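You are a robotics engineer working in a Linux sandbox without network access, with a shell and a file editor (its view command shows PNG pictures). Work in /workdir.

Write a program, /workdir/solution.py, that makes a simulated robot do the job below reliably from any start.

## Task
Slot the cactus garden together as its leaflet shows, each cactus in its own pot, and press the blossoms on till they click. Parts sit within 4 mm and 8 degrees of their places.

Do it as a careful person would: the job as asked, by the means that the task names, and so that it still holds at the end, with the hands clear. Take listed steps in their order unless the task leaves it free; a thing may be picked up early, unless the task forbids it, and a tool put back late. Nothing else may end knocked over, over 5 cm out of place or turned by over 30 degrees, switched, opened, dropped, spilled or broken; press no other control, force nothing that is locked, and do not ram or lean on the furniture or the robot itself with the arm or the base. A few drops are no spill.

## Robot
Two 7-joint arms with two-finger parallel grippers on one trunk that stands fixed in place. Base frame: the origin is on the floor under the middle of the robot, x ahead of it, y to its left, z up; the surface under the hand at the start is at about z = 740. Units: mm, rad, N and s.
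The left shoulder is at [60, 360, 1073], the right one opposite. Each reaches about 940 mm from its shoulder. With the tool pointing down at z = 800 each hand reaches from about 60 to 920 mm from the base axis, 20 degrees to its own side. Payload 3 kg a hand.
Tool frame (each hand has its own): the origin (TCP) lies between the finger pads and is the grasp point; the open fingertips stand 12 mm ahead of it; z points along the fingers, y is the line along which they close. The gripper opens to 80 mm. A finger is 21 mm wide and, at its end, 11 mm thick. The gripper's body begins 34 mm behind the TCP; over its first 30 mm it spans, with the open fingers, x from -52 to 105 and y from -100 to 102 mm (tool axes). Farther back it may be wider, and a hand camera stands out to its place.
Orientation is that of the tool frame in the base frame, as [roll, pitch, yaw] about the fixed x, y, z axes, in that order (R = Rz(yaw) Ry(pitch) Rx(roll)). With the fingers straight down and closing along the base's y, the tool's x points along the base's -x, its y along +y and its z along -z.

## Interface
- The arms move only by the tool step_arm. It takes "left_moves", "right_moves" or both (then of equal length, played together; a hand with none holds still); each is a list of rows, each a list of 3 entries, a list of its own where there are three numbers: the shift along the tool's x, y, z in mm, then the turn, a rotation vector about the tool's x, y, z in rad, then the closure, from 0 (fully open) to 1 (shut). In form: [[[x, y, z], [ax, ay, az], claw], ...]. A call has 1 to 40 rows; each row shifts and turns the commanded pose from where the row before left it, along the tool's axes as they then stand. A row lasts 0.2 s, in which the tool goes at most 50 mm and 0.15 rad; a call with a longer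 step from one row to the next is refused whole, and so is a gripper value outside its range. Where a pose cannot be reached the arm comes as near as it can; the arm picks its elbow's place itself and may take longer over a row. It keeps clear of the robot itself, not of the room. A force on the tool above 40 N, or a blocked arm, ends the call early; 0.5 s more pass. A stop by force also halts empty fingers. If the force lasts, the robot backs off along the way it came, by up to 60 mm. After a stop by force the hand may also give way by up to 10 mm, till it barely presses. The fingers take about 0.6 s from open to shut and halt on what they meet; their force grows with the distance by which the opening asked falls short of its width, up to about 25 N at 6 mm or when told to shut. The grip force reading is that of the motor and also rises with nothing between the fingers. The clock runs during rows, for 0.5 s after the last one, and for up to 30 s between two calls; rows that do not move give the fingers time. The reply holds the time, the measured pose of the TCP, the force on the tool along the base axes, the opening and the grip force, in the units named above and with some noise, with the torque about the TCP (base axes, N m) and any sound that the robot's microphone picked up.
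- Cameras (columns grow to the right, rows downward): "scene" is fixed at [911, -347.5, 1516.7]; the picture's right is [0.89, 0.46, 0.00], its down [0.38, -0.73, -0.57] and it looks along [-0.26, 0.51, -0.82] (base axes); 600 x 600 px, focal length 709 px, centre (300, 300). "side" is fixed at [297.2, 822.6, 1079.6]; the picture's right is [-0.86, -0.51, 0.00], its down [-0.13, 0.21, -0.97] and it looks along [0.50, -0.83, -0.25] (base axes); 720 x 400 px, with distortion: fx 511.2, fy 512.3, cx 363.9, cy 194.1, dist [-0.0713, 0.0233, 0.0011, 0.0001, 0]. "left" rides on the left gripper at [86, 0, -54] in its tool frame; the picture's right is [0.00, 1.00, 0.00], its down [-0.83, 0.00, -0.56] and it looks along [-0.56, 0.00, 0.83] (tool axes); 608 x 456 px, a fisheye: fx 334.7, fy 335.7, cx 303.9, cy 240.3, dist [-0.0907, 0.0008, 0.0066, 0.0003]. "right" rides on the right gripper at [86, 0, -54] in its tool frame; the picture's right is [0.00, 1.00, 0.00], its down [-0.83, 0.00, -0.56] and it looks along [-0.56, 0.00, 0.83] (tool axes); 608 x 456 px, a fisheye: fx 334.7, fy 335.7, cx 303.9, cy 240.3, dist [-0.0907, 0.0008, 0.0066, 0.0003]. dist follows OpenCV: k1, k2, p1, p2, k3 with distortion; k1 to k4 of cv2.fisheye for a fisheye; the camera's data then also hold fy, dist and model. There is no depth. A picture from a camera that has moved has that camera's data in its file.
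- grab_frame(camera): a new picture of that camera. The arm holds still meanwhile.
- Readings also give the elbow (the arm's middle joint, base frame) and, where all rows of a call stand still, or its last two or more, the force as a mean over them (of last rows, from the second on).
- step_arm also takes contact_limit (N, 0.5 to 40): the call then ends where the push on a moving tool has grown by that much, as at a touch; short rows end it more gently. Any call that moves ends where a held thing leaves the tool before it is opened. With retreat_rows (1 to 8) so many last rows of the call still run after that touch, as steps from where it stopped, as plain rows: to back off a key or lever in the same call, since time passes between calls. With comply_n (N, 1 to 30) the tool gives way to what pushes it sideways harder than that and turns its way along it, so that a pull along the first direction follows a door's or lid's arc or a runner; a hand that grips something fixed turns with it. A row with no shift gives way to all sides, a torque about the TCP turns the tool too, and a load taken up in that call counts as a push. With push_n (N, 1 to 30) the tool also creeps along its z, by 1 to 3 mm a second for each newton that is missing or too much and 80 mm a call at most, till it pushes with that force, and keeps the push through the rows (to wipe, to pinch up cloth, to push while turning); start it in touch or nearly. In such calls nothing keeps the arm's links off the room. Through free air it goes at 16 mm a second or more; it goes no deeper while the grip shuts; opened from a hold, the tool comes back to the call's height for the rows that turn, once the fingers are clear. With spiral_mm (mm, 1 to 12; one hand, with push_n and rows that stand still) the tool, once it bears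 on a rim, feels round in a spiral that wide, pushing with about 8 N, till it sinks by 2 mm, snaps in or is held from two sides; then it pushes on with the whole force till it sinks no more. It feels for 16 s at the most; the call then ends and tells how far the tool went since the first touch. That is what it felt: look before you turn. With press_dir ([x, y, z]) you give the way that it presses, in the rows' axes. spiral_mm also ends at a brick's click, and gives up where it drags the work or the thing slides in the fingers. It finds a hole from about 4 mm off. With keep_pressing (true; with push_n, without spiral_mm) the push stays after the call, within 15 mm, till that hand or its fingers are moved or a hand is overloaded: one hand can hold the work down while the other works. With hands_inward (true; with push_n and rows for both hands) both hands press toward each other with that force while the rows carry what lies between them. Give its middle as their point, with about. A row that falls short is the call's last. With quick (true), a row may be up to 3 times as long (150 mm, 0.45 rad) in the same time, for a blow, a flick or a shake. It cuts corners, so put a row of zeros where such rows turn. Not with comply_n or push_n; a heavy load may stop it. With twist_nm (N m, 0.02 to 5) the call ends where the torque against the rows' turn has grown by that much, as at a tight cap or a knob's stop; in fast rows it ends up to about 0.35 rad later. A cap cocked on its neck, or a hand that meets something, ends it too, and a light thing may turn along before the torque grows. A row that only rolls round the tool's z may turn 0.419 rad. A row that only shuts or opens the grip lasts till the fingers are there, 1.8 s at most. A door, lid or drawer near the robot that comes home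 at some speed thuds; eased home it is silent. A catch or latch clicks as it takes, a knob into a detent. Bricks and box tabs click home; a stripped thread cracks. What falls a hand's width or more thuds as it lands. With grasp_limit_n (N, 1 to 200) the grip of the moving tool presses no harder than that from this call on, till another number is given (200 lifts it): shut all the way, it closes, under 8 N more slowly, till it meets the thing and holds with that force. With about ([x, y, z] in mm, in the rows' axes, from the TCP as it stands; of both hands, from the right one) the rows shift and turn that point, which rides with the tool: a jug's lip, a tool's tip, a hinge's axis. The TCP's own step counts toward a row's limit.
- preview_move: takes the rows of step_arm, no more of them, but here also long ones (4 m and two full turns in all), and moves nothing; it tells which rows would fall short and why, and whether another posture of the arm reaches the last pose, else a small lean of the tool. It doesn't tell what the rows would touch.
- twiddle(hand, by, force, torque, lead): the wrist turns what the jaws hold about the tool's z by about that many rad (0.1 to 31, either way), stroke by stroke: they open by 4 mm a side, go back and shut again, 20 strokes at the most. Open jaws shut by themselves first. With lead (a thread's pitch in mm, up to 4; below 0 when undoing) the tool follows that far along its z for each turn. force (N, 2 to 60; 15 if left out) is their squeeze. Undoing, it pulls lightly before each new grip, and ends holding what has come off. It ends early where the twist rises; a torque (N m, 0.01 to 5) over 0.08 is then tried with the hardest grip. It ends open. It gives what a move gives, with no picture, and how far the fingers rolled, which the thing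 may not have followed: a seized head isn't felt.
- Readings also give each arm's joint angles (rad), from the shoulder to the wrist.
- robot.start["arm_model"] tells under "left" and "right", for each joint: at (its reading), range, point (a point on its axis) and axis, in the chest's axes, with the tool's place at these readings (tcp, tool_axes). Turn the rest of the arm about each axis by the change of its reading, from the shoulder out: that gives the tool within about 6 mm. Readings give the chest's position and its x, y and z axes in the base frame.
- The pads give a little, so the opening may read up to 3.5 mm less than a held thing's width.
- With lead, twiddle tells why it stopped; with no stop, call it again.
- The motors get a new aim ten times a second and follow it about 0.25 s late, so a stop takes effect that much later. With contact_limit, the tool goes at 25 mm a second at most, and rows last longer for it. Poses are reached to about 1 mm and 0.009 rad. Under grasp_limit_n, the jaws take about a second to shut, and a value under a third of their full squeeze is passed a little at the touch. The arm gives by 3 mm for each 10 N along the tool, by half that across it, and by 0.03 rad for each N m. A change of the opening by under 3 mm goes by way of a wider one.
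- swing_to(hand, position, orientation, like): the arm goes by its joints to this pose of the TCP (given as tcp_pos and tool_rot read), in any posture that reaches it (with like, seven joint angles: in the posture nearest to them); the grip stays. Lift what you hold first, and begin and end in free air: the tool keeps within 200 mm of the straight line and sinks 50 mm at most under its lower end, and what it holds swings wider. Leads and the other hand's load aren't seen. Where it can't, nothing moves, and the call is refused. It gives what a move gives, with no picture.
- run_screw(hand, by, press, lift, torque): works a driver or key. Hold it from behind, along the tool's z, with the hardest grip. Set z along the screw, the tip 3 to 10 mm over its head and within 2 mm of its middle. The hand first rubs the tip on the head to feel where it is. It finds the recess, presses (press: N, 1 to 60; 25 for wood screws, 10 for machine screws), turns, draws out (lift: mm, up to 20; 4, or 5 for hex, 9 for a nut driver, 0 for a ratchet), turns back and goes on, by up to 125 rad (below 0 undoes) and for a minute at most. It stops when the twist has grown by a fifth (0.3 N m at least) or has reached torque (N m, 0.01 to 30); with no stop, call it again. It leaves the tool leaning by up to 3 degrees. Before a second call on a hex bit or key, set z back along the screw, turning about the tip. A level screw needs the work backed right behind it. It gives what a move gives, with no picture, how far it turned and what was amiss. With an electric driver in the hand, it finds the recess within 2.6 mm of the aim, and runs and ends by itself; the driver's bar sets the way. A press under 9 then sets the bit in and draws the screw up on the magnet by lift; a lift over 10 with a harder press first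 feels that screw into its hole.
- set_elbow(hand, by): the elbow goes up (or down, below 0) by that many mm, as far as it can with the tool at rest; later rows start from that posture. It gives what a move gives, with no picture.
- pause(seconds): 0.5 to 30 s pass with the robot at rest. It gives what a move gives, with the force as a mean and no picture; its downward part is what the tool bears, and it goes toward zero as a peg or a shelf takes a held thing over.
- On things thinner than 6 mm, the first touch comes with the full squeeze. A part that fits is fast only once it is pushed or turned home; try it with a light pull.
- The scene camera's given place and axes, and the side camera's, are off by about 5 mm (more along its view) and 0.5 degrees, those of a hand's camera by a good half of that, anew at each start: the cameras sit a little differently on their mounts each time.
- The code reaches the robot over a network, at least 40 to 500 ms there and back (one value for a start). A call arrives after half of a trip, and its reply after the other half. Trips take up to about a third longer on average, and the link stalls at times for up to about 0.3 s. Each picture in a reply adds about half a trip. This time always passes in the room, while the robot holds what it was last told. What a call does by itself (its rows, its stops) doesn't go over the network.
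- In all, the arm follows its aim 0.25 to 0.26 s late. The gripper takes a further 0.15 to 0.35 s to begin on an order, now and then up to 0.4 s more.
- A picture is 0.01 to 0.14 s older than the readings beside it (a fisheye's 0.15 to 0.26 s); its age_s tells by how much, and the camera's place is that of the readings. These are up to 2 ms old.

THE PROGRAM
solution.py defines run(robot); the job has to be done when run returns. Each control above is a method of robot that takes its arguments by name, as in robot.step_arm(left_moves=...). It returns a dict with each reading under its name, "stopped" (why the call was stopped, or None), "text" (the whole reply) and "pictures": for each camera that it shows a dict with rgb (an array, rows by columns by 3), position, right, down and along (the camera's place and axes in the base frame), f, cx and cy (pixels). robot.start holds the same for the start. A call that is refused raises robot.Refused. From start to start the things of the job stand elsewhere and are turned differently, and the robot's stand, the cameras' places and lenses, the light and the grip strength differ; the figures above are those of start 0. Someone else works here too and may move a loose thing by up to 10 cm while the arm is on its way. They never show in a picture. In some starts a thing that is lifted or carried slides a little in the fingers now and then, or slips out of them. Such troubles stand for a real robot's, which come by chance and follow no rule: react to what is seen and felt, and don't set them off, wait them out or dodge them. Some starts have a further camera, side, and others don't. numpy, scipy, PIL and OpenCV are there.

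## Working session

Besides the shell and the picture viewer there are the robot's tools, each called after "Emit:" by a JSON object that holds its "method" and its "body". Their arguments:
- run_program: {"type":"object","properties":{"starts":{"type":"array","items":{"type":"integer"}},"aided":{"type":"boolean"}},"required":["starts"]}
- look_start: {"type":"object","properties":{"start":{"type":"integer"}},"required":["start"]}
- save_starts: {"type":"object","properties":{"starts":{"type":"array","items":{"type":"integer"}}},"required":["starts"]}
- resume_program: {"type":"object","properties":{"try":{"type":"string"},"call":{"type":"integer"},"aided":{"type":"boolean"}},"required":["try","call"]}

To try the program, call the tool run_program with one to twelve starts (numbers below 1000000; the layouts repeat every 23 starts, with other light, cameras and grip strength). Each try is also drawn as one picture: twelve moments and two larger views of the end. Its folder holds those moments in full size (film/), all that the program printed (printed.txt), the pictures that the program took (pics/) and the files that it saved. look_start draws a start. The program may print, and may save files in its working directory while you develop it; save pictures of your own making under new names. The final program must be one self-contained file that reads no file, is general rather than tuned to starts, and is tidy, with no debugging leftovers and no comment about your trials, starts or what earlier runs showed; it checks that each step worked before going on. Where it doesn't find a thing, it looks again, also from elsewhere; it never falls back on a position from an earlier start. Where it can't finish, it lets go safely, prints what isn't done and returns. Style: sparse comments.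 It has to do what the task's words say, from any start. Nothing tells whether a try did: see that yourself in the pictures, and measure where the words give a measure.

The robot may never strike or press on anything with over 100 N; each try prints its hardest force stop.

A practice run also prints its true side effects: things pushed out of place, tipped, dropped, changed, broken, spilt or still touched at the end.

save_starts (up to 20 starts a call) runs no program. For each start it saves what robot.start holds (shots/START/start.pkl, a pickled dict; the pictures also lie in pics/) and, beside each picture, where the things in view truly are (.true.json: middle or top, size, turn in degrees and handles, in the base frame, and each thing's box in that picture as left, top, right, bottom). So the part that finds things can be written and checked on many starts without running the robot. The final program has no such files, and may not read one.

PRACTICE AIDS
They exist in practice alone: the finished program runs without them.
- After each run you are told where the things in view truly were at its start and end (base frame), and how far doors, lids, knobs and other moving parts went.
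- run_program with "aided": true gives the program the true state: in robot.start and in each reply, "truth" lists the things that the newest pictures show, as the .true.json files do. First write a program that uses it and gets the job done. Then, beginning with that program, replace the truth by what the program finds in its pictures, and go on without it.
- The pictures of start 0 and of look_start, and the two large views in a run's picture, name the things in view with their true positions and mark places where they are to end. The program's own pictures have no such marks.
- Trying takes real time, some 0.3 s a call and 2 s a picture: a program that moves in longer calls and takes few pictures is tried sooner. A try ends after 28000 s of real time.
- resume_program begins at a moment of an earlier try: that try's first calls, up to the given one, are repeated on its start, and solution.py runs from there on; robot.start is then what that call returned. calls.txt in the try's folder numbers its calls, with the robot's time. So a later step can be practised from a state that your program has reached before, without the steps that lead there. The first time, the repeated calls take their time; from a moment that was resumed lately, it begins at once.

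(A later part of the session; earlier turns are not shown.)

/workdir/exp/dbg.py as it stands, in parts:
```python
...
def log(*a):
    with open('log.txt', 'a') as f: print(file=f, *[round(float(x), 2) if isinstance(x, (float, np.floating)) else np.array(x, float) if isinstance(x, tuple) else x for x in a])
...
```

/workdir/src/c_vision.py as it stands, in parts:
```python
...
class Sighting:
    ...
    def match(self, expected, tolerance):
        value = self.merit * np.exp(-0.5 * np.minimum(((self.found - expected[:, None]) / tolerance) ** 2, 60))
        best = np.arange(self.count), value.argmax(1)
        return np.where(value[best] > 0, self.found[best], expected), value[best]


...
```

```bash
cd /workdir && cat src/g_jobs.py
```

```text
# ---------------------------------------------------------------- the leaflet's steps

ACROSS = np.outer([0, 0.6, -0.6, -1.2, -1.8, -2.3, -1.5, -0.9, -0.3, 0.3, 0.9, 1.3, 1.8, 2.3], X)  # in sweeps: the joints stick
AROUND = 1.3 * np.array([(0, 0, 0), (1, 0, 0), (-1, 0, 0), (0, 1, 0), (0, -1, 0),
                         (1, 1, 0), (-1, -1, 0), (1, -1, 0), (-1, 1, 0)])
TILTS = (0, 8, -8, 15, -15, 22, -22, 30, -30)
SLOT_DEPTH, POCKET_DEPTH, POT_DEPTH, PEG = 10.0, 6.0, 26.0, 8.0
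SEATED = ((np.eye(4), 0),)
FINGERTIPS = lattice((-9, 9), (-9, 9), [12])


class Job:
    """One part to be put in one place.

    seat: its pose on the host when done, but for the turns that leave it alike; depth: how far it slides in;
    grasps: hand poses on the part, each with the width between the pads and a cost;
    endings: poses on the seat at which it may be let go, each with a cost;
    stops: jobs that set the part down on the way, for a better grasp; after: jobs that will be in its way."""

    def __init__(self, part, host, seat, depth, grasps, turns=(0, 180), endings=SEATED):
        self.part, self.host, self.seat, self.depth = part, host, seat, depth
        self.grasps, self.turns, self.endings = grasps, turns, endings
        self.stops, self.after, self.slides, self.lead, self.clicks = [], [], 3, None, False
        self.tolerance = (3.2, 6.5)
        self.offsets = ACROSS if part.shape.mask is not None else AROUND


def clear_of_palm(part, grasps):
    return [g for g in grasps if distance_to_boxes(act(inv(g[0]), part.shape.hull), BODY) > 3]


def grasps_on(part, height, width, yaws, tilts, cost=0.0):
    return clear_of_palm(part, [(shift(z=height) @ turn("z", yaw) @ turn("y", tilt) @ DOWN, width, cost + abs(tilt) / 10)
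                                for yaw in yaws for tilt in tilts])


def interim_grasps(part):
    """Holds on the faces of a flat part, from all round, for between two changes of hands."""
    grasps = []
    for yaw, angle, aside in lattice((90, -90), range(0, 360, 30), (0, 25, -25)) if part.shape.mask is not None else ():
        frame = shift(z=part.shape.height / 2) @ turn("z", yaw) @ turn("y", angle) @ shift(aside)
        hull = act(inv(frame), part.shape.hull)
        band = hull[np.abs(hull[:, 0]) < 4, 2]
        grasps += [(frame @ shift(z=band.min() + 10), PLY, abs(aside) / 10)] if len(band) > 20 else []
    return clear_of_palm(part, grasps)


def pot_grasps(yaws):
    """A pot may be gripped askew, near one end or just by its rim, if there's no room for better."""
    rim, grasps = border(octagon(*POT), 1), []
    for yaw, aside in lattice(yaws, (0, 9, -9)):
        skew, frame = abs((yaw + 45) % 90 - 45), turn("z", yaw) @ shift(aside)
        span = act(inv(frame), rim)
        span = span[np.abs(span[:, 0]) < 11, 1]
        frame = frame @ shift(y=(span.max() + span.min()) / 2)
        for tilt, low in lattice(TILTS + (38, -38, 45, -45), (8, 4, -1)) if skew < 23 or not aside else ():
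            cost = abs(tilt) / 10 + abs(aside) / 3 + min(skew, 20) / 6 + 0.65 * (8 - low)
            grasps.append((frame @ shift(z=POT[2] - low) @ turn("y", tilt) @ DOWN, np.ptp(span), cost))
    return grasps


def lies_flat(part):
    return np.ptp(act(part.pose, part.shape.hull)[:, 2]) < 12


def touches(part):
    """Poses of the shut hand that press on the part from above; on a pot, with an edge of the fingertips."""
    shape, pose, poses = part.shape, part.pose, []
    if shape.guise:
        spots = [np.r_[act(pose, shape.height / 2 * Z)[:2], act(pose, shape.hull)[:, 2].max()]]
    else:
        spots = act(pose, shape.hull[(shape.covers(shape.hull) > 3) & (shape.hull[:, 0] * pose[2, 0] > 0.8 * PLY / 2)])
        spots = np.random.default_rng(0).permutation(spots)[:30]
    rolls = (15, -15, 25, -25) if part.name.endswith("pot") else (0, 10, -10, 20, -20)
    for yaw, tilt, roll in lattice(range(0, 360, 15), (0, 15, -15, 30, -30), rolls):
        T = turn("z", yaw + heading(pose)) @ turn("y", tilt) @ turn("x", roll) @ DOWN
        tips = act(T, FINGERTIPS)
        lowest = tips[tips[:, 2] < tips[:, 2].min() + 0.5].mean(0)
        poses += [(inv(pose) @ shift(*spot - lowest) @ T, 0, abs(tilt) / 15 + abs(roll) / 20) for spot in spots]
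    return poses


def pinches(part):
    """Ways of pinching a part from above, however it lies. At a flat one they end level with its upper face."""
    shape, flat, small, grasps = part.shape, lies_flat(part), part.shape.size.max() < 30, []
    frames = [turn("x", 90), turn("x", -90)] + [turn("z", a) for a in range(0, 360, 15 if small else 90)]
    for frame, angle in itertools.product(frames, np.arange(0, 360, 7.5 if small else 10)):
        frame = frame @ turn("y", angle)
        slant = leaning(part.pose @ frame @ DOWN)
        hull = act(inv(frame), shape.hull)
        for x in spaced(hull[:, 0].min() + 5, hull[:, 0].max() - 5, 6) if slant < (35 if flat else 66) else ():
            band = hull[np.abs(hull[:, 0] - x) < 10.5]
            for depth in (20,) if flat else (8, 11, 14, 17, 20) if small else (3.5, 8, 13, 20):
                tips = band[:, 2].min() + depth
                gripped = band[band[:, 2] < tips]
                sides = gripped[:, 1].min(), gripped[:, 1].max()
                less, more = sorted((gripped[np.abs(gripped[:, 1] - side) < 1.2][:, ::2] for side in sides), key=len)
                touch, width = np.ptp(more, axis=0), sides[1] - sides[0]
                opposed = (np.abs(less.mean(0) - more.mean(0)) < touch / 2 + (7 if small else 2)).all()
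                if opposed and touch.max() > 5 and 0.8 * shape.size.min() < width < 73:
                    lever = abs(x - hull[:, 0].mean()) + abs(np.mean(sides) - hull[:, 1].mean())
                    cost = slant / 8 + 50 / touch.max() + 20 / depth + lever / 20 + abs((less if small else more)[:, 0].mean() + more[:, 0].mean() - 2 * x) / 2 / 2
                    grasp = frame @ shift(x, np.mean(sides), tips - 12)
                    if flat:
                        above = act(part.pose @ frame, more.mean(0) @ [X, Z] + np.mean(sides) * Y)[2] + PLY / 2
                        grasp = grasp @ shift(z=(above - act(part.pose @ grasp, FINGERTIPS)[:, 2].min()) / (part.pose @ grasp)[2, 2])
                    grasps.append((grasp, width, cost + slant / 5 * flat))
    return grasps


def brushes(part, pose, grasp, opening):
    """Whether the open hand would touch the part, standing at that pose, as it rises from the grasp."""
    return any(distance_to_boxes(act(inv(raised(pose @ grasp, h)) @ pose, part.shape.hull), hand_boxes(opening)) < -1
               for h in (0, 6, 12, 24, 40))


def fence_job(things):
    part, seat = things["fence"], shift(SLOT_OFFSET, 0, BOARD[2] - SLOT_DEPTH)
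    job = Job(part, things["base"], seat, SLOT_DEPTH, grasps_on(part, 43, PLY, (90, -90), TILTS))
    job.lead = shift(y=-98) @ turn("x", 2) @ shift(y=98)
    return job


def pot_job(things, colour):
    seat, foot = shift(0, POCKETS[colour], BOARD[2] - POCKET_DEPTH), POT_FOOT[1] / 2
    endings = SEATED + tuple((shift(y=side * foot) @ turn("x", -side * roll) @ shift(y=-side * foot), 2 + roll / 3)
                             for roll in (5, 9, 13) for side in (1, -1))
    job = Job(things[colour + " pot"], things["base"], seat, POCKET_DEPTH, pot_grasps((0, 180)), endings=endings)
    side, grasps = np.sign(POCKETS[colour]), pot_grasps(np.arange(0, 360, 7.5))
    places = [(side * y, (96 - y) / 10) for y in (68, 82, 96)] if side else [(y, 0) for y in (0, 14, -14, 28, -28)]
    spots = [(shift(-36, y, BOARD[2]) @ turn("z", angle), cost)
             for y, cost in places for angle in (0, 15, -15, 30, -30, 50, -50, 90)]
    job.stops = [Job(job.part, job.host, spot, 0, grasps, endings=[(np.eye(4), cost)])
                 for spot, cost in spots + [(shift(94), 0)]]
    return job


def broad_job(things, cactus):
    part = things["broad " + cactus]
    grasps = [g for below, cost in ((24, 0), (16, 1.5), (9, 4))
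              for g in grasps_on(part, part.shape.height - below, PLY, (90, -90), TILTS, cost)]
    return Job(part, things[CACTI[cactus] + " pot"], shift(z=POT[2] - POT_DEPTH), POT_DEPTH, grasps)


def pegged_job(things, cactus):
    part, broad = things["pegged " + cactus], things["broad " + cactus]
    grasps = [g for below, cost in ((15, 0), (9, 4))
              for g in grasps_on(part, part.shape.height - below, PLY, (90, -90), TILTS, cost)]
    endings = [(shift(z=early), early / 10) for early in (12, 15, 18, 21, 24)]
    return Job(part, broad, turn("z", 90), broad.shape.height, grasps, endings=endings)


def blossom_job(things, name, cactus):
    part, host = things[name], things["pegged " + cactus]
    grasps = grasps_on(part, 16, 22, range(30, 360, 60), TILTS) + grasps_on(part, 16, 25, range(0, 360, 60), TILTS, 2)
    job = Job(part, host, shift(z=host.shape.height - PEG) @ turn("z", 90), PEG, grasps, range(0, 360, 60))
    job.clicks = True
    return job


def sign_job(things):
    """With the cacti in place there's room only for a slanting hand that holds the sign by its ends."""
    grasps = [(shift(z=height) @ turn("y", side * tilt) @ turn("z", yaw) @ DOWN, 66, 1.5 * (height - 27))
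              for height, tilt, side, yaw in lattice((27, 28.5, 30), range(40, 66, 2), (1, -1), (0, 180))]
    seat, endings = shift(-SLOT_OFFSET, 0, BOARD[2] - SLOT_DEPTH), [(shift(z=early), early) for early in (0, 2, 4)]
    return Job(things["sign"], things["base"], seat, SLOT_DEPTH, grasps, endings=endings)


def leaflet_steps(things):
    fence, (left, middle, right) = fence_job(things), [pot_job(things, colour) for colour in POCKETS]
    left.after, right.after, middle.after = [fence], [fence], [fence, left, right]
    return [[fence], [left, right, middle],
            [broad_job(things, cactus) for cactus in CACTI], [pegged_job(things, cactus) for cactus in CACTI],
            [blossom_job(things, "blossom %d" % i, cactus) for i, cactus in enumerate(CACTI)], [sign_job(things)]]


class Plan(collections.namedtuple("Plan", "cost job arm grasp width seat ending", defaults=(None, None))):
    @property
    def target(self):
        """The hand's pose as it lets go."""
        return self.job.host.pose @ self.seat @ self.ending @ self.grasp

    @property
    def entry(self):
        """How far the part slides in before it's let go."""
        return self.job.depth - self.ending[2, 3] * (self.ending[2, 2] == 1)


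STOPPING, SLIDING, DRAGGING, ROLLING, PINCHING, RELAYING, SETTING_DOWN = 8.0, 4.0, 30.0, 80.0, 10.0, 30.0, 110.0


def release_opening(plan):
    return min(80, plan.width + 8 + 1.3 * leaning(plan.ending))


def rated(plans, rate, limit=np.inf, keep=1):
    """Adds rate(plan) to the plans' costs and returns the few cheapest."""
    best = []
    for plan in sorted(plans, key=lambda p: p.cost):
        if plan.cost >= limit:
            break
        plan = plan._replace(cost=plan.cost + rate(plan))
        if plan.cost < limit:
            best = sorted(best + [plan], key=lambda p: p.cost)[:keep]
            limit = best[-1].cost if len(best) == keep else limit
    return best


def tightness(room):
    return 60 / room ** 2 + 8 / room


def distinct(plans):
    """The cheapest plan for each hold."""
    return list({(p.arm, id(p.grasp)): p for p in sorted(plans, key=lambda p: -p.cost)}.values())


def cheapest(plans, most=np.inf):
    return min([plan.cost for plan in plans] + [most])


class Planner:
    """Chooses hand, grasp and way of letting go for one part.

    early: the jobs that come before this one have yet to be done."""

    def __init__(self, cell, job, early=False):
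        self.cell, self.job, self.part, self.early, self.rooms = cell, job, job.part, early, {}
        arm = self.part.carrier
        self.held = [Plan(0, job, arm, inv(self.part.pose) @ arm.pose, arm.width + 1)] if arm in cell.arms else []
        self.now = cell.space(job.part)
        with supposing(job.after * early):
            self.later = cell.space(job.part) if early else self.now
            self.ready = not job.stops or self.vacant(job, 2) and not (early and (self.held or self.part.strayed))

    def finals(self):
        """The best ways of putting the part in its place, however it's come by."""
        return rated(self.endings(self.job, self.holds(self.job)), self.placing(self.later), keep=80)

    def booked(self):
        """Hand poses and openings that are needed for the pots that go in before this one."""
        plans = [plan for job in self.job.after if job.stops for plan in Planner(self.cell, job, self.early).direct()]
        return [use for plan in plans for use in ((plan.job.part.pose @ plan.grasp, plan.width + SPARE),
                                                  (plan.target, release_opening(plan)))]

    def pinches(self):
        """All the holds on a part that has fallen, the best first."""
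        grasps = pinches(self.part) if self.part.strayed and not self.held else ()
        lying = Job(self.part, self.job.host, inv(self.job.host.pose) @ self.part.pose, 0, grasps, (0,))
        return sorted(self.endings(lying, self.holds(lying), PINCHING), key=lambda p: p.cost)

    def makeshifts(self):
        """The present hold, or the holds that can be had on a fallen part where it lies."""
        return self.held or rated(self.pinches, self.picking(self.now, self.part.pose), keep=500)

    def stations(self):
        """The pot's stops that are of use, each with what it costs to go on from there."""
        stations = []
        for stop in self.job.stops:
            there = stop.host.pose @ stop.seat
            onward = self.vacant(stop, 8) and rated(self.finals, self.picking(self.later, there))
            if onward:
                pot = Space([Thing("pot", self.part.shape, there)], -np.inf)
                crowding = sum(tightness(max(pot.hand_room(*use), 1.5)) for use in self.booked)
                stations.append((stop, onward[0].cost + STOPPING + crowding))
        return stations

    def takers(self):
        """Holds for a hand that takes the part over, each with what it costs to go on from there."""
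        job = self.job
        plans = rated(self.endings(job, self.holds(job)) * self.ready, self.placing(self.later), keep=200)
        plans = distinct(plans + self.staged(4, np.inf, 200))
        interim = self.holds(Job(self.part, job.host, job.seat, 0, interim_grasps(self.part)))
        return plans + [hold._replace(cost=hold.cost + last.cost + RELAYING, job=job, seat=last.seat, ending=last.ending)
                        for hold in interim for last in rated(plans, self.taking(hold))]

    def rating(self, space, arm, T, opening, rise):
        key = (space, T.round(2).tobytes(), opening)
        if key not in self.rooms:
            room = 12
            for h in (0, 15, 40):
                room = space.hand_room(raised(T, h), opening, room) if room > 0.5 else room
            self.rooms[key] = room
        room = self.rooms[key]
        slack = room > 0.5 and arm.slack(T) and min(arm.slack(T), arm.slack(raised(T, rise)))
        if not slack or self.cell.wall_room(arm.spheres(T)) < 15:
            return np.inf
        failures = sum(np.exp(-np.square(np.divide(gap(T, S), 12)).sum()) for S in arm.shunned)
        return tightness(room) + 100 / (min(slack, 25) + 3) - 4.6 + 8 * failures if failures < 2.5 else np.inf

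    def picking(self, space, start):
        def rate(plan):
            cost = self.rating(space, plan.arm, start @ plan.grasp, plan.width + SPARE, 60)
            awkward = cost < np.inf and leaning(start) > 5
            return np.inf if awkward and brushes(self.part, start, plan.grasp, plan.width + SPARE) else cost
        return rate

    def placing(self, space):
        def rate(plan):
            target, opening = plan.target, release_opening(plan)
            cost = self.rating(space, plan.arm, target, opening, plan.job.depth + 25)
            awkward = cost < np.inf and (self.held or self.part.strayed)
            return np.inf if awkward and brushes(self.part, target @ inv(plan.grasp), plan.grasp, opening) else cost
        return rate

    def taking(self, first):
        """Rates holds by the room that they leave to the other hand at its first hold."""
        giver = Space([Thing("hand", hand_shape(round(first.width + SPARE)), first.grasp)], -np.inf)

        def rate(plan):
            room = 15 * (plan.arm is not first.arm)
            for back in (0, 10, 25, 50):
                room = giver.hand_room(plan.grasp @ shift(z=-back), plan.width + SPARE, room) if room > 3 else 0
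            return 60 / room - 4 if room > 3 else np.inf
        return rate

    def holds(self, job):
        return [Plan(cost, job, arm, grasp, width) for arm in self.cell.arms for grasp, width, cost in job.grasps]

    def endings(self, job, holds, extra=0):
        ways = [(job.seat @ turn("z", angle), ending, cost) for angle in job.turns for ending, cost in job.endings]
        return [hold._replace(cost=hold.cost + cost + extra, job=job, seat=seat, ending=ending)
                for hold in holds for seat, ending, cost in ways]

    def vacant(self, job, room):
        """Whether a pot at the job's seat would keep that far from the other pots."""
        others = [t for t in self.cell.scene if t is not self.part and t.name.endswith("pot")]
        return bool(Space(others, -np.inf).room(job.host.pose @ job.seat, self.part.shape.boxes) > room)

    def direct(self):
        """The best plan that takes the part straight to its place, in a list that may be empty."""
        job = self.job
        if not self.ready:
            return []
        picking = self.picking(self.later, self.part.pose)
        holds = self.held or rated(self.holds(job), picking, keep=40) + self.makeshifts
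        best = rated(self.endings(job, holds), self.placing(self.later))
        return job.stops and not self.held and rated(self.finals, picking, cheapest(best)) or best

    def stops(self, holds, limit, keep=1):
        """Plans for setting the pot down where it can be grasped anew."""
        options = [plan for stop, cost in (self.stations if holds else ()) for plan in self.endings(stop, holds, cost)]
        return rated(options, self.placing(self.now), limit, keep)

    def staged(self, dearest, limit, keep):
        """Plans that lead to a stop from the pot's good grasps."""
        holds = self.holds(self.job.stops[0]) if self.job.stops else []
        return self.stops([hold for hold in holds if hold.cost < dearest], limit, keep)

    def onward(self, hold):
        """What it costs at least to go on from the hold."""
        holds = [hold._replace(cost=0)]
        cost = cheapest(rated(self.endings(self.job, holds) * self.ready, self.placing(self.later)), SETTING_DOWN)
        cost = cheapest(self.stops(holds, cost), cost) - RELAYING
        return cheapest(rated(self.takers, self.taking(hold), cost), cost) + RELAYING

    def free_places(self):
        """Poses to which the part can be slid in a straight line, within the stretch of table that's in use."""
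        part, start, hull = self.part, self.part.pose, self.part.shape.hull
        layers = [hull[np.abs(hull[:, 2] - z) < 6] for z in np.arange(4, part.shape.height, 8)]
        boxes, bottom = np.array([(layer.min(0), layer.max(0)) for layer in layers]), act(start, hull)[:, 2].min()
        floor = Space([t for t in self.cell.scene if t is not part and act(t.pose, t.shape.hull)[:, 2].max() > bottom + 5], -np.inf)
        room, in_use = floor.room(start, boxes), self.cell.stretch()
        for angle in range(0, 360, 5 if part.strayed else 15):
            for far in range(5, 225 if part.strayed else 125, 5):
                there = shift(*turn("z", angle + heading(self.cell.wall))[:3, 0] * far) @ start
                if floor.room(there, boxes) < min(3, room + far / 20) or not in_use(act(there, boxes.mean((0, 1)))):
                    break
                if far in (20, 35, 55, 80, 120) and angle % 15 == 0 or far in (100, 140, 180, 220) and part.strayed:
                    yield there

    def slides(self, limit):
        """The best plan for sliding the part to where it's easier to grasp."""
        job, start, finals, options = self.job, self.part.pose, self.finals, []
        toll = SLIDING if not self.part.strayed else ROLLING if job.clicks else DRAGGING
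        if self.pinches:
            some = [self.pinches[i - 1] for i in np.unique(np.geomspace(1, len(self.pinches), 500).astype(int))]
            finals = finals * self.ready + rated(some, self.onward, limit - toll, 150)
        spare = limit - toll - cheapest(finals)
        pressing = Job(self.part, job.host, start, 0, touches(self.part) if spare > 0 else ())
        presses = rated(self.holds(pressing), self.picking(self.now, start), spare, 50)
        staged = distinct(self.staged(6, limit - toll, 600)) if presses else []
        for there in self.free_places() if presses else ():
            onward = rated(finals, self.picking(self.later, there), limit - toll)
            onward = rated(staged, self.picking(self.now, there), cheapest(onward, limit - toll)) or onward
            slide = Job(self.part, job.host, inv(job.host.pose) @ there, 0, (), (0,))
            options += self.endings(slide, presses, onward[0].cost + toll + gap(start, there)[0] / 100) if onward else []
        return rated(options, lambda plan: max(
            self.rating(self.now, plan.arm, T, 0, 50) for T in straight(start @ plan.grasp, plan.target, 25)), limit)

    def relay(self, limit):
        """The next plan for one hand to hold the part anyhow and for the other to take it over, in a list."""
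        limit, best = limit - RELAYING, []
        for first in self.makeshifts:
            for second in rated(self.takers, self.taking(first), limit - first.cost) if first.cost < limit else ():
                limit = first.cost + second.cost
                best = [(second if self.held else first)._replace(cost=limit + RELAYING)]
        return best

    def plan(self):
        """The direct plan or, where that's better, one that first brings the part into an easier place or hold; or None."""
        job, part, best = self.job, self.part, self.direct()
        if job.stops and self.finals:
            holds = self.held or rated(self.holds(job.stops[0]), self.picking(self.now, part.pose),
                                       cheapest(best) - STOPPING - cheapest(self.finals), 30) + self.makeshifts
            best = self.stops(holds, cheapest(best)) or best
        best = self.relay(cheapest(best)) or best
        if job.slides and not self.held and (part.strayed or job.stops) and self.finals:
            best = best or [hold._replace(cost=hold.cost + SETTING_DOWN) for hold in self.makeshifts[:1]]
            best = self.slides(cheapest(best, 260 if part.strayed else 90)) or best
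        return best[0] if best else None


@contextlib.contextmanager
def supposing(jobs):
    """Within this, the things stand as if the jobs were done."""
    homes = [(job.part, job.part.link, job.part.carrier) for job in jobs]
    for job in jobs:
        job.part.link, job.part.carrier = Link(job.seat, PLAY), job.host
    yield
    for part, link, carrier in homes:
        part.link, part.carrier = link, carrier


def easiest_order(cell, jobs):
    """The order of one step's jobs in which the parts are least in each other's way."""
    @functools.cache
    def cost(job, done):
        with supposing(done):
            planner = Planner(cell, job)
            return cheapest(planner.direct(), 22 + cheapest(planner.finals, 50))

    return min(itertools.permutations(jobs),
               key=lambda order: sum(cost(job, frozenset(order[:i])) ** 2 for i, job in enumerate(order)))
```

```bash
cd /workdir && sed -n 262,312p src/h_work.py; cat exp/dbg.py exp/e6.py; cat tools/ed.py; cat tools/lg.sh
```

```text
        self.confirm([self.picture(arm)], part)
        log(" slid", between(before, part.pose) * DEG, sound(arm))

    def pick(self, plan):
        arm, part = plan.arm, plan.job.part
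        T = self.approach(plan, min(plan.width + SPARE, 80))
        flat = lies_flat(part)
        if self.space(part).hand_room(T, arm.opening) < -0.5:
            raise Trouble("the %s stands closer to something than was thought" % part.name)
        T = raised(T, -9 * flat)  # the fingertips feel for what a flat part lies on
        if not (arm.move(raised(T, 30), 15) and arm.move(T, 5, contact_limit=6)):
            short = (arm.reading - T)[2, 3]
            log(" short by", (arm.reading - T)[:3, 3], sound(arm))
            if short > 2.5 + 4 * flat:
                arm.shunned.append(T)
                raise Trouble("the fingers met something at the " + part.name)
            T = raised(T, short + (0.6 if flat else 2))
        arm.run([T] * 2)
        if not arm.close_on(part, plan.width):
            arm.shunned.append(T)
            part.missing = part.strayed
            raise Trouble("missed the " + part.name)
        part.origin, part.aim, part.clicked = part.pose, None, False
        arm.hold(part, part.pose)
        up = part.pose[:3, 2] if leaning(part.pose) < 20 else Z
        if not arm.move(shift(*up * 25) @ arm.pose, 5, contact_limit=10):
            raise Trouble("the %s did not come free" % part.name)
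        arm.move(raised(arm.pose, 25), 20)
        self.check_turn(arm)

    def check_turn(self, arm):
        """A pot or blossom may have turned as the fingers closed on it."""
        part = arm.held
        if part.shape.guise:
            places, before = [part.pose @ turn("z", f * part.shape.guise) for f in np.linspace(-0.53, 0.53, 9)], part.pose
            sigma = np.r_[np.array([0.16, 0.16, 0.06]) * part.shape.height, np.radians([2, 2, 6])]
            results = self.try_places([self.picture(arm)], part, places, sigma)
            arm.hold(part, max(results, key=lambda r: r[0] * (1 - min(gap(before, r[1])[1], 10) / 60))[1])
            log(" in hand", arm.width, between(before, part.pose) * DEG, np.array([r[0] for r in results[:5]]))

    def meetings(self, giver, taker, grasp):
        """Poses of the giving hand, over the table, at which the other can come at the part; the best first."""
        space, base, rated = self.space(), self.things["base"].pose, []
        across = inv(giver.pose) @ giver.held.pose @ grasp
        for i, rotation in enumerate(Rotation.random(1500, random_state=0).as_matrix()):
            T = shift(base[0, 3] - 70, base[1, 3] * (i % 2), self.table + (220, 260, 300)[i % 3])
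            T[:3, :3] = rotation
            poses, upward = [(giver, T), (taker, T @ across)], max(T[2, 2], (T @ across)[2, 2])
            poses += [(arm, U @ shift(z=-100)) for arm, U in poses]
            if upward < 0.3 and all(arm.slack(U) > 12 for arm, U in poses):
                a, b = giver.spheres(T), taker.spheres(T @ across)
import pickle, time, os, traceback
np.set_printoptions(precision=2, suppress=True, linewidth=200)
DEG = np.r_[1, 1, 1, 57.3, 57.3, 57.3]
CALLS = [0]
def log(*a):
    with open('log.txt', 'a') as f: print(file=f, *[round(float(x), 2) if isinstance(x, (float, np.floating)) else np.array(x, float) if isinstance(x, tuple) else x for x in a])
TRUE = {'base': 'garden base', 'fence': 'picket fence', 'sign': 'yellow sign'}
def true_name(n):
    if n.startswith(('broad', 'pegged')) and 'rack' not in n: return n + ' cactus half'
    if n.startswith('blossom'): return 'pink blossom'
    return TRUE.get(n, n)
def compare(cell, truth, names=None):
    if not truth: return
    out = []
    for t in cell.scene:
        c = [x for x in truth if x['name'] == true_name(t.name)]
        if not c or names and t.name not in names: continue
        h = t.shape.boxes[:, 1, 2].max()
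        p = act(t.pose, np.array([0, 0, h / 2]))
        if leaning(t.pose) > 5:
            x = min(c, key=lambda x: np.linalg.norm(p - x['centre']))
            out.append('%s %s lean %.0f true %s at %s' % (t.name, np.round(p - x['centre'], 1), leaning(t.pose), x['tilt'], x['centre'])); continue
        x = min(c, key=lambda x: np.linalg.norm(p - x['centre']))
        m = 60 if 'blossom' in t.name else 180
        out.append('%s %s %.1f%s' % (t.name, np.round(p - x['centre'], 1), (heading(t.pose) - x['yaw'] - 90 + m / 2) % m - m / 2, ' tilt %d' % x['tilt'] if x['tilt'] else ''))
    log('; '.join(out))
_shapes = {}
def shape_for(n):
    n = 'leaflet' if 'leaflet' in n else 'blossom' if 'blossom' in n else n
    if n not in _shapes:
        _shapes[n] = (board_shape() if n == 'base' else neighbour_shape() if n == 'other kit' else leaflet_shape() if n == 'leaflet' else block_shape(36, 230, 16) if n == 'fence block'
            else block_shape(210, 80, 22) if n == 'broad rack' else block_shape(170, 116, 22) if n == 'pegged rack'
            else plate_shape(n, 'white', 10) if n == 'fence' else plate_shape(n, 'yellow', 10) if n == 'sign' else blossom_shape() if n == 'blossom'
            else pot_shape(n.split()[0]) if n.endswith('pot') else plate_shape(n, n.split()[1], 24))
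    return _shapes[n]
def link_state(l): return (l.pose, l.mean, l.sigma)
def link_from(s):
    l = Link(s[1], s[2]); l.pose = s[0]; return l
def state_of(cell):
    key = {id(t): n for n, t in cell.things.items()}
    key.update({id(a): a.side for a in cell.arms})
    return dict(things={n: (link_state(t.link), key.get(id(t.carrier))) for n, t in cell.things.items()},
                flags={n: (t.origin, t.aim, t.missing, t.strayed, t.clicked) for n, t in cell.things.items()},
                arms=[dict(link=link_state(a.link), slip=link_state(a.slip), mount=link_state(a.mount), opening=a.opening, held=key.get(id(a.held)),
                           reply={k: v for k, v in a.reply.items() if k != 'pictures'}) for a in cell.arms],
                table=cell.table, wall=cell.wall, call=CALLS[0])
def restore(cell, s):
    cell.things = {n: Thing('leaflet' if 'leaflet' in n else n, shape_for(n)) for n in s['things']}
    by = dict(cell.things, left=cell.arms[0], right=cell.arms[1])
    for n, (l, c) in s['things'].items():
        cell.things[n].link, cell.things[n].carrier = link_from(l), by.get(c)
    for n, fl in s.get('flags', {}).items():
        t = cell.things[n]; t.origin, t.aim, t.missing, t.strayed, t.clicked = fl
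    for a, d in zip(cell.arms, s['arms']):
        a.link, a.slip, a.mount, a.opening, a.held, a.reply = link_from(d['link']), link_from(d['slip']), link_from(d['mount']), d['opening'], by.get(d['held']), d['reply']
    cell.table, cell.wall = s['table'], s['wall']
def mark(cell, name, plan=None):
    s = state_of(cell); s['name'] = name
    if plan: s['plan'] = dict(arm=plan.arm.side, grasp=plan.grasp, width=plan.width, seat=plan.seat, ending=plan.ending, stop=plan.job.depth == 0)
    pickle.dump(s, open('mark_%04d.pkl' % CALLS[0], 'wb'))
    log('#%d %s t=%.0f cpu=%.0f' % (CALLS[0], name, max(a.reply['t'] for a in cell.arms), time.process_time()))
def keep(cell, pictures):
    s = state_of(cell)
    s['pics'] = [dict(data={k: v for k, v in p.data.items()}, hand=link_state(p.chain[0]), now=any(p.chain[0] is a.link for a in cell.arms), arm=int(p.chain[1] is cell.arms[1].mount), hands=p.hands) for p in pictures]
    pickle.dump(s, open('fit_%04d.pkl' % CALLS[0], 'wb'))
class Counted:
    def __init__(s, robot, start=None):
        s.robot, s.Refused, s.start, s.last, s.truth = robot, robot.Refused, start or robot.start, None, robot.start.get('truth')
        s.seen = {}
        pickle.dump(s.start, open('start.pkl', 'wb'))
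    def __getattr__(s, name):
        def call(**k):
            CALLS[0] += 1
            s.last = r = getattr(s.robot, name)(**k)
            s.truth = r.get('truth') or s.truth
            for t in r.get('truth') or []:
                key = t['name']
                if key == 'pink blossom':
                    known = s.seen.setdefault(key, [])
                    if not any(np.linalg.norm(np.array(o['centre']) - t['centre']) < 3 for o in known):
                        known.append(t)
                        with open('moves.txt', 'a') as f: f.write('%d %s %s yaw %s tilt %s\n' % (CALLS[0], key, t['centre'], t['yaw'], t['tilt']))
                    continue
                old = s.seen.get(key)
                if old is None or np.linalg.norm(np.array(old['centre']) - t['centre']) > 3 or abs(old['tilt'] - t['tilt']) > 5:
                    s.seen[key] = t
                    with open('moves.txt', 'a') as f: f.write('%d %s %s yaw %s tilt %s%s\n' % (CALLS[0], key, t['centre'], t['yaw'], t['tilt'], '' if old else ' FIRST'))
            for a in getattr(s, 'cell', None).arms if s.__dict__.get('cell') else ():
                c = [t for t in r.get('truth') or [] if a.held and t['name'] == true_name(a.held.name)]
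                if c and a.side + '_tcp_pos' in r:
                    T = shift(*r[a.side + '_tcp_pos']); T[:3, :3] = Rotation.from_euler('xyz', r[a.side + '_tool_rot']).as_matrix()
                    p = min((act(inv(T), np.array(t['centre'])) for t in c), key=np.linalg.norm)
                    old = s.seen.get('hand' + a.side)
                    if old and old[0] is a.slip and np.linalg.norm(p - old[1]) > 3: log('  TRUE SLIDE', CALLS[0], a.held.name, p - old[1], r[a.side + '_gripper_width'])
                    if not old or old[0] is not a.slip or np.linalg.norm(p - old[1]) > 3: s.seen['hand' + a.side] = (a.slip, p)
            with open('replies.txt', 'a') as f:
                rows = k.get('left_moves') or k.get('right_moves') or []
                f.write('%d %s %s n=%d %s\n   %s\n' % (CALLS[0], name, 'L' if 'left_moves' in k else 'R' if 'right_moves' in k else '', len(rows), {a: b for a, b in k.items() if 'moves' not in a}, r['text'].replace('\n', ' | ')))
            return r
        return call
def resumed(robot, folder, call, cls=None):
    start = pickle.load(open('/workdir/runs/%s/start.pkl' % folder, 'rb'))
    cell = (cls or Builder)(Counted(robot, start))
    f = '/workdir/runs/%s/mark_%04d.pkl' % (folder, call)
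    s = pickle.load(open(f if os.path.exists(f) else f.replace('mark_', 'fit_'), 'rb'))
    restore(cell, s); CALLS[0] = call
    return cell, s
def plan_from(cell, job, s):
    p = s['plan']
    return Plan(0, job, cell.arms[p['arm'] == 'right'], p['grasp'], p['width'], p['seat'], p['ending'])
def describe(p, c):
    if p is None: return 'NONE'
    job = p.job
    T = job.host.pose @ p.seat @ p.ending @ p.grasp; sp = c.space(job.part)
    r0 = min(sp.hand_room(raised(job.part.pose @ p.grasp, h), p.width + SPARE) for h in (0, 12, 25, 45)); r1 = min(sp.hand_room(raised(T, h), release_opening(p)) for h in (0, 12, 25, 45))
    return '%s w%d t%d y%d e%d/%d r%d,%d s%d,%d c%.0f' % (p.arm.side[0], p.width, np.degrees(np.arccos(-T[2, 2])), heading(T @ DOWN), gap(p.ending, np.eye(4))[1], p.ending[2, 3], r0, r1, p.arm.slack(job.part.pose @ p.grasp), p.arm.slack(T), p.cost) + (' SLIDE %s' % (inv(job.host.pose) @ job.part.pose - job.seat)[:2, 3].round().astype(int).__neg__() if not p.width else ' @%s/%d' % (job.seat[:2, 3].astype(int), heading(job.seat)) if job.depth == 0 else '')
def sound(arm):
    return ' '.join(l for l in arm.reply['text'].split('\n') if not l.startswith(('left', 'right', 'chest', 't:', 'stopped', 'truth')))[:200]
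def DEBUG_APART(arm, target):
    import gc
    cell = [o for o in gc.get_objects() if isinstance(o, Cell)][0]
    a, b, o = arm.angles, arm.joints.posture(target), cell.other(arm).spheres()
    return np.array([apart(arm.joints.spheres(a + f * (b - a)), o) for f in np.linspace(0, 1, 6)]).round(), np.degrees(b).round()
_run, _Builder = run, Builder
def run(robot):
    import resource
    global Builder
    robot = Counted(robot)
    class Builder(_Builder):
        def survey(self):
            robot.cell = self
            keep(self, super().survey())
            compare(self, robot.start.get('truth'))
            mark(self, 'surveyed')
        def place(self, plan):
            arm, part = plan.arm, plan.job.part
            kind = [k for k in TODO if k in part.name]
            if kind:
                TODO.remove(kind[0])
                f = RNG.uniform(0.25, 0.9); goal = self.aim(plan, plan.entry + 25)
                T = arm.pose.copy() if f < 0.5 else goal.copy()
                T[:3, 3] = (1 - f) * arm.pose[:3, 3] + f * goal[:3, 3] + RNG.normal(size=3) * 10
                T[2, 3] = max(arm.pose[2, 3], goal[2, 3]) + RNG.uniform(0, 25)
                while self.space().room(raised(T @ inv(arm.pose) @ part.pose, -10), part.shape.boxes) < 12 or self.space().hand_room(T, 80) < 15: T = raised(T, 10)
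                if ROOMY:
                    sp, base, in_use, spots = self.space(), self.things['base'].pose, self.stretch(), []
                    for x, y in lattice(range(-60, 121, 15), range(-300, 301, 15)):
                        U = base @ shift(x, y, 30)
                        if in_use(U[:3, 3]) and abs(y) > 120 and x < 60: spots.append((Space([t for t in self.scene if t is not part and act(t.pose, t.shape.hull)[:, 2].max() > 775], -np.inf).room(U, np.array([[(0, 0, 0), (0, 0, 60.)]]), 110) + RNG.uniform(0, 15), U))
                    for _, U in sorted(spots, key=lambda s: -s[0])[:60]:
                        T = shift(*U[:2, 3] - arm.pose[:2, 3]) @ arm.pose @ turn('x', RNG.normal() * 15) @ turn('y', RNG.normal() * 15)
                        T[2, 3] = 780
                        while sp.room(raised(T @ inv(arm.pose) @ part.pose, -10), part.shape.boxes) < 20 or sp.hand_room(T, 80) < 20: T = raised(T, 10)
                        if arm.slack(T) > 10 and self.route(arm, T, 0, True): break
                ok = self.travel(arm, T)
                log('INJECT', part.name, ok, T[:3, 3])
                arm.opening = min(80, arm.width + 10)
                robot.step_arm(**arm.rows([arm.pose] * 5))
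                arm.grip(0)
            super().place(plan)
    RNG = np.random.default_rng(int(abs(robot.start['left_tcp_pos'][0] * robot.start['right_tcp_pos'][1]) * 10) + SEED)
    TODO = list(DROPS(RNG))
    try:
        _run(robot)
    except Exception as e:
        log(traceback.format_exc()); print('FAILED', repr(e)[:200])
    print('calls', CALLS[0], 'rss', resource.getrusage(0).ru_maxrss // 1000, 'cpu', round(time.process_time()))
SEED = ROOMY = 0
def DROPS(rng): return []
def sub(f, old, new, count=1):
    f='/workdir/'+f; s=open(f).read()
    assert s.count(old)>=1, ('missing', old)
    assert count!=1 or s.count(old)==1, ('many', old)
    open(f,'w').write(s.replace(old,new))
def span(f, a, b, new):
    f='/workdir/'+f; s=open(f).read()
    i=s.index(a); j=s.index(b,i+1) if b else len(s)
    open(f,'w').write(s[:i]+new+s[j:])
#!/bin/bash
# condensed log
for r in "$@"; do echo "== $r"; grep -v -E '^(leaflet|base \[|  File|    |Traceback|  agree|$| slip|#.*hover)' /workdir/runs/$r/log.txt | cut -c1-${W:-170}; done
```

```bash
cd /workdir && python3 - <<'E'
import glob,re,collections
import numpy as np
st=collections.defaultdict(list)
for f in sorted(glob.glob('runs/03*_start*/log.txt')):
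    cur=None
    L=open(f).read().split('\n')
    for i,l in enumerate(L):
        m=re.match(r'(fence|sign|\w+ pot|broad \w+|pegged \w+|blossom \d) [lr] w',l)
        if m: cur=m[1].split()[-1] if 'pot' in m[1] else m[1].split()[0]
        if l.startswith('  agree'):
            v=[float(x) for x in re.findall(r'[\d.]+',l)]
            nxt=L[i+1].split()[0] if L[i+1].split() else ''
            if cur=='pot': st['pot part '+str(len(v))+(' placed' if nxt=='placed' else '')].append((v[0],f.split('/')[1]))
            if cur=='broad' and len(v)==2: st['pot host'].append((v[1],f.split('/')[1]))
for k,v in st.items():
    v.sort(); print(k,len(v),v[:14], np.median([a for a,_ in v]))
E
```

```text
pot part 1 527 [(0.11, '034_start27'), (0.13, '030_start30'), (0.29, '030_start30'), (0.35, '036_start39'), (0.39, '035_start39'), (0.4, '035_start36'), (0.4, '035_start39'), (0.4, '036_start43'), (0.41, '030_start26'), (0.41, '030_start30'), (0.42, '031_start27'), (0.42, '032_start25'), (0.42, '036_start39'), (0.42, '036_start39')] 0.58
pot part 2 306 [(0.24, '036_start39'), (0.27, '036_start39'), (0.38, '036_start39'), (0.4, '035_start27'), (0.42, '030_start38'), (0.42, '036_start39'), (0.43, '032_start25'), (0.44, '032_start25'), (0.44, '035_start43'), (0.45, '035_start43'), (0.46, '030_start28'), (0.46, '035_start41'), (0.47, '031_start34'), (0.47, '035_start39')] 0.57
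pot part 1 placed 147 [(0.29, '036_start39'), (0.47, '036_start42'), (0.47, '036_start45'), (0.48, '035_start42'), (0.49, '032_start25'), (0.49, '035_start39'), (0.49, '035_start40'), (0.5, '035_start35'), (0.5, '036_start39'), (0.51, '032_start29'), (0.51, '035_start43'), (0.52, '030_start26'), (0.53, '030_start23'), (0.53, '032_start31')] 0.59
pot host 160 [(0.53, '035_start39'), (0.54, '030_start26'), (0.54, '036_start39'), (0.55, '030_start30'), (0.55, '035_start35'), (0.56, '030_start26'), (0.56, '030_start30'), (0.56, '032_start33'), (0.56, '035_start39'), (0.56, '035_start42'), (0.56, '036_start42'), (0.56, '036_start45'), (0.57, '030_start26'), (0.57, '035_start35')] 0.64
```

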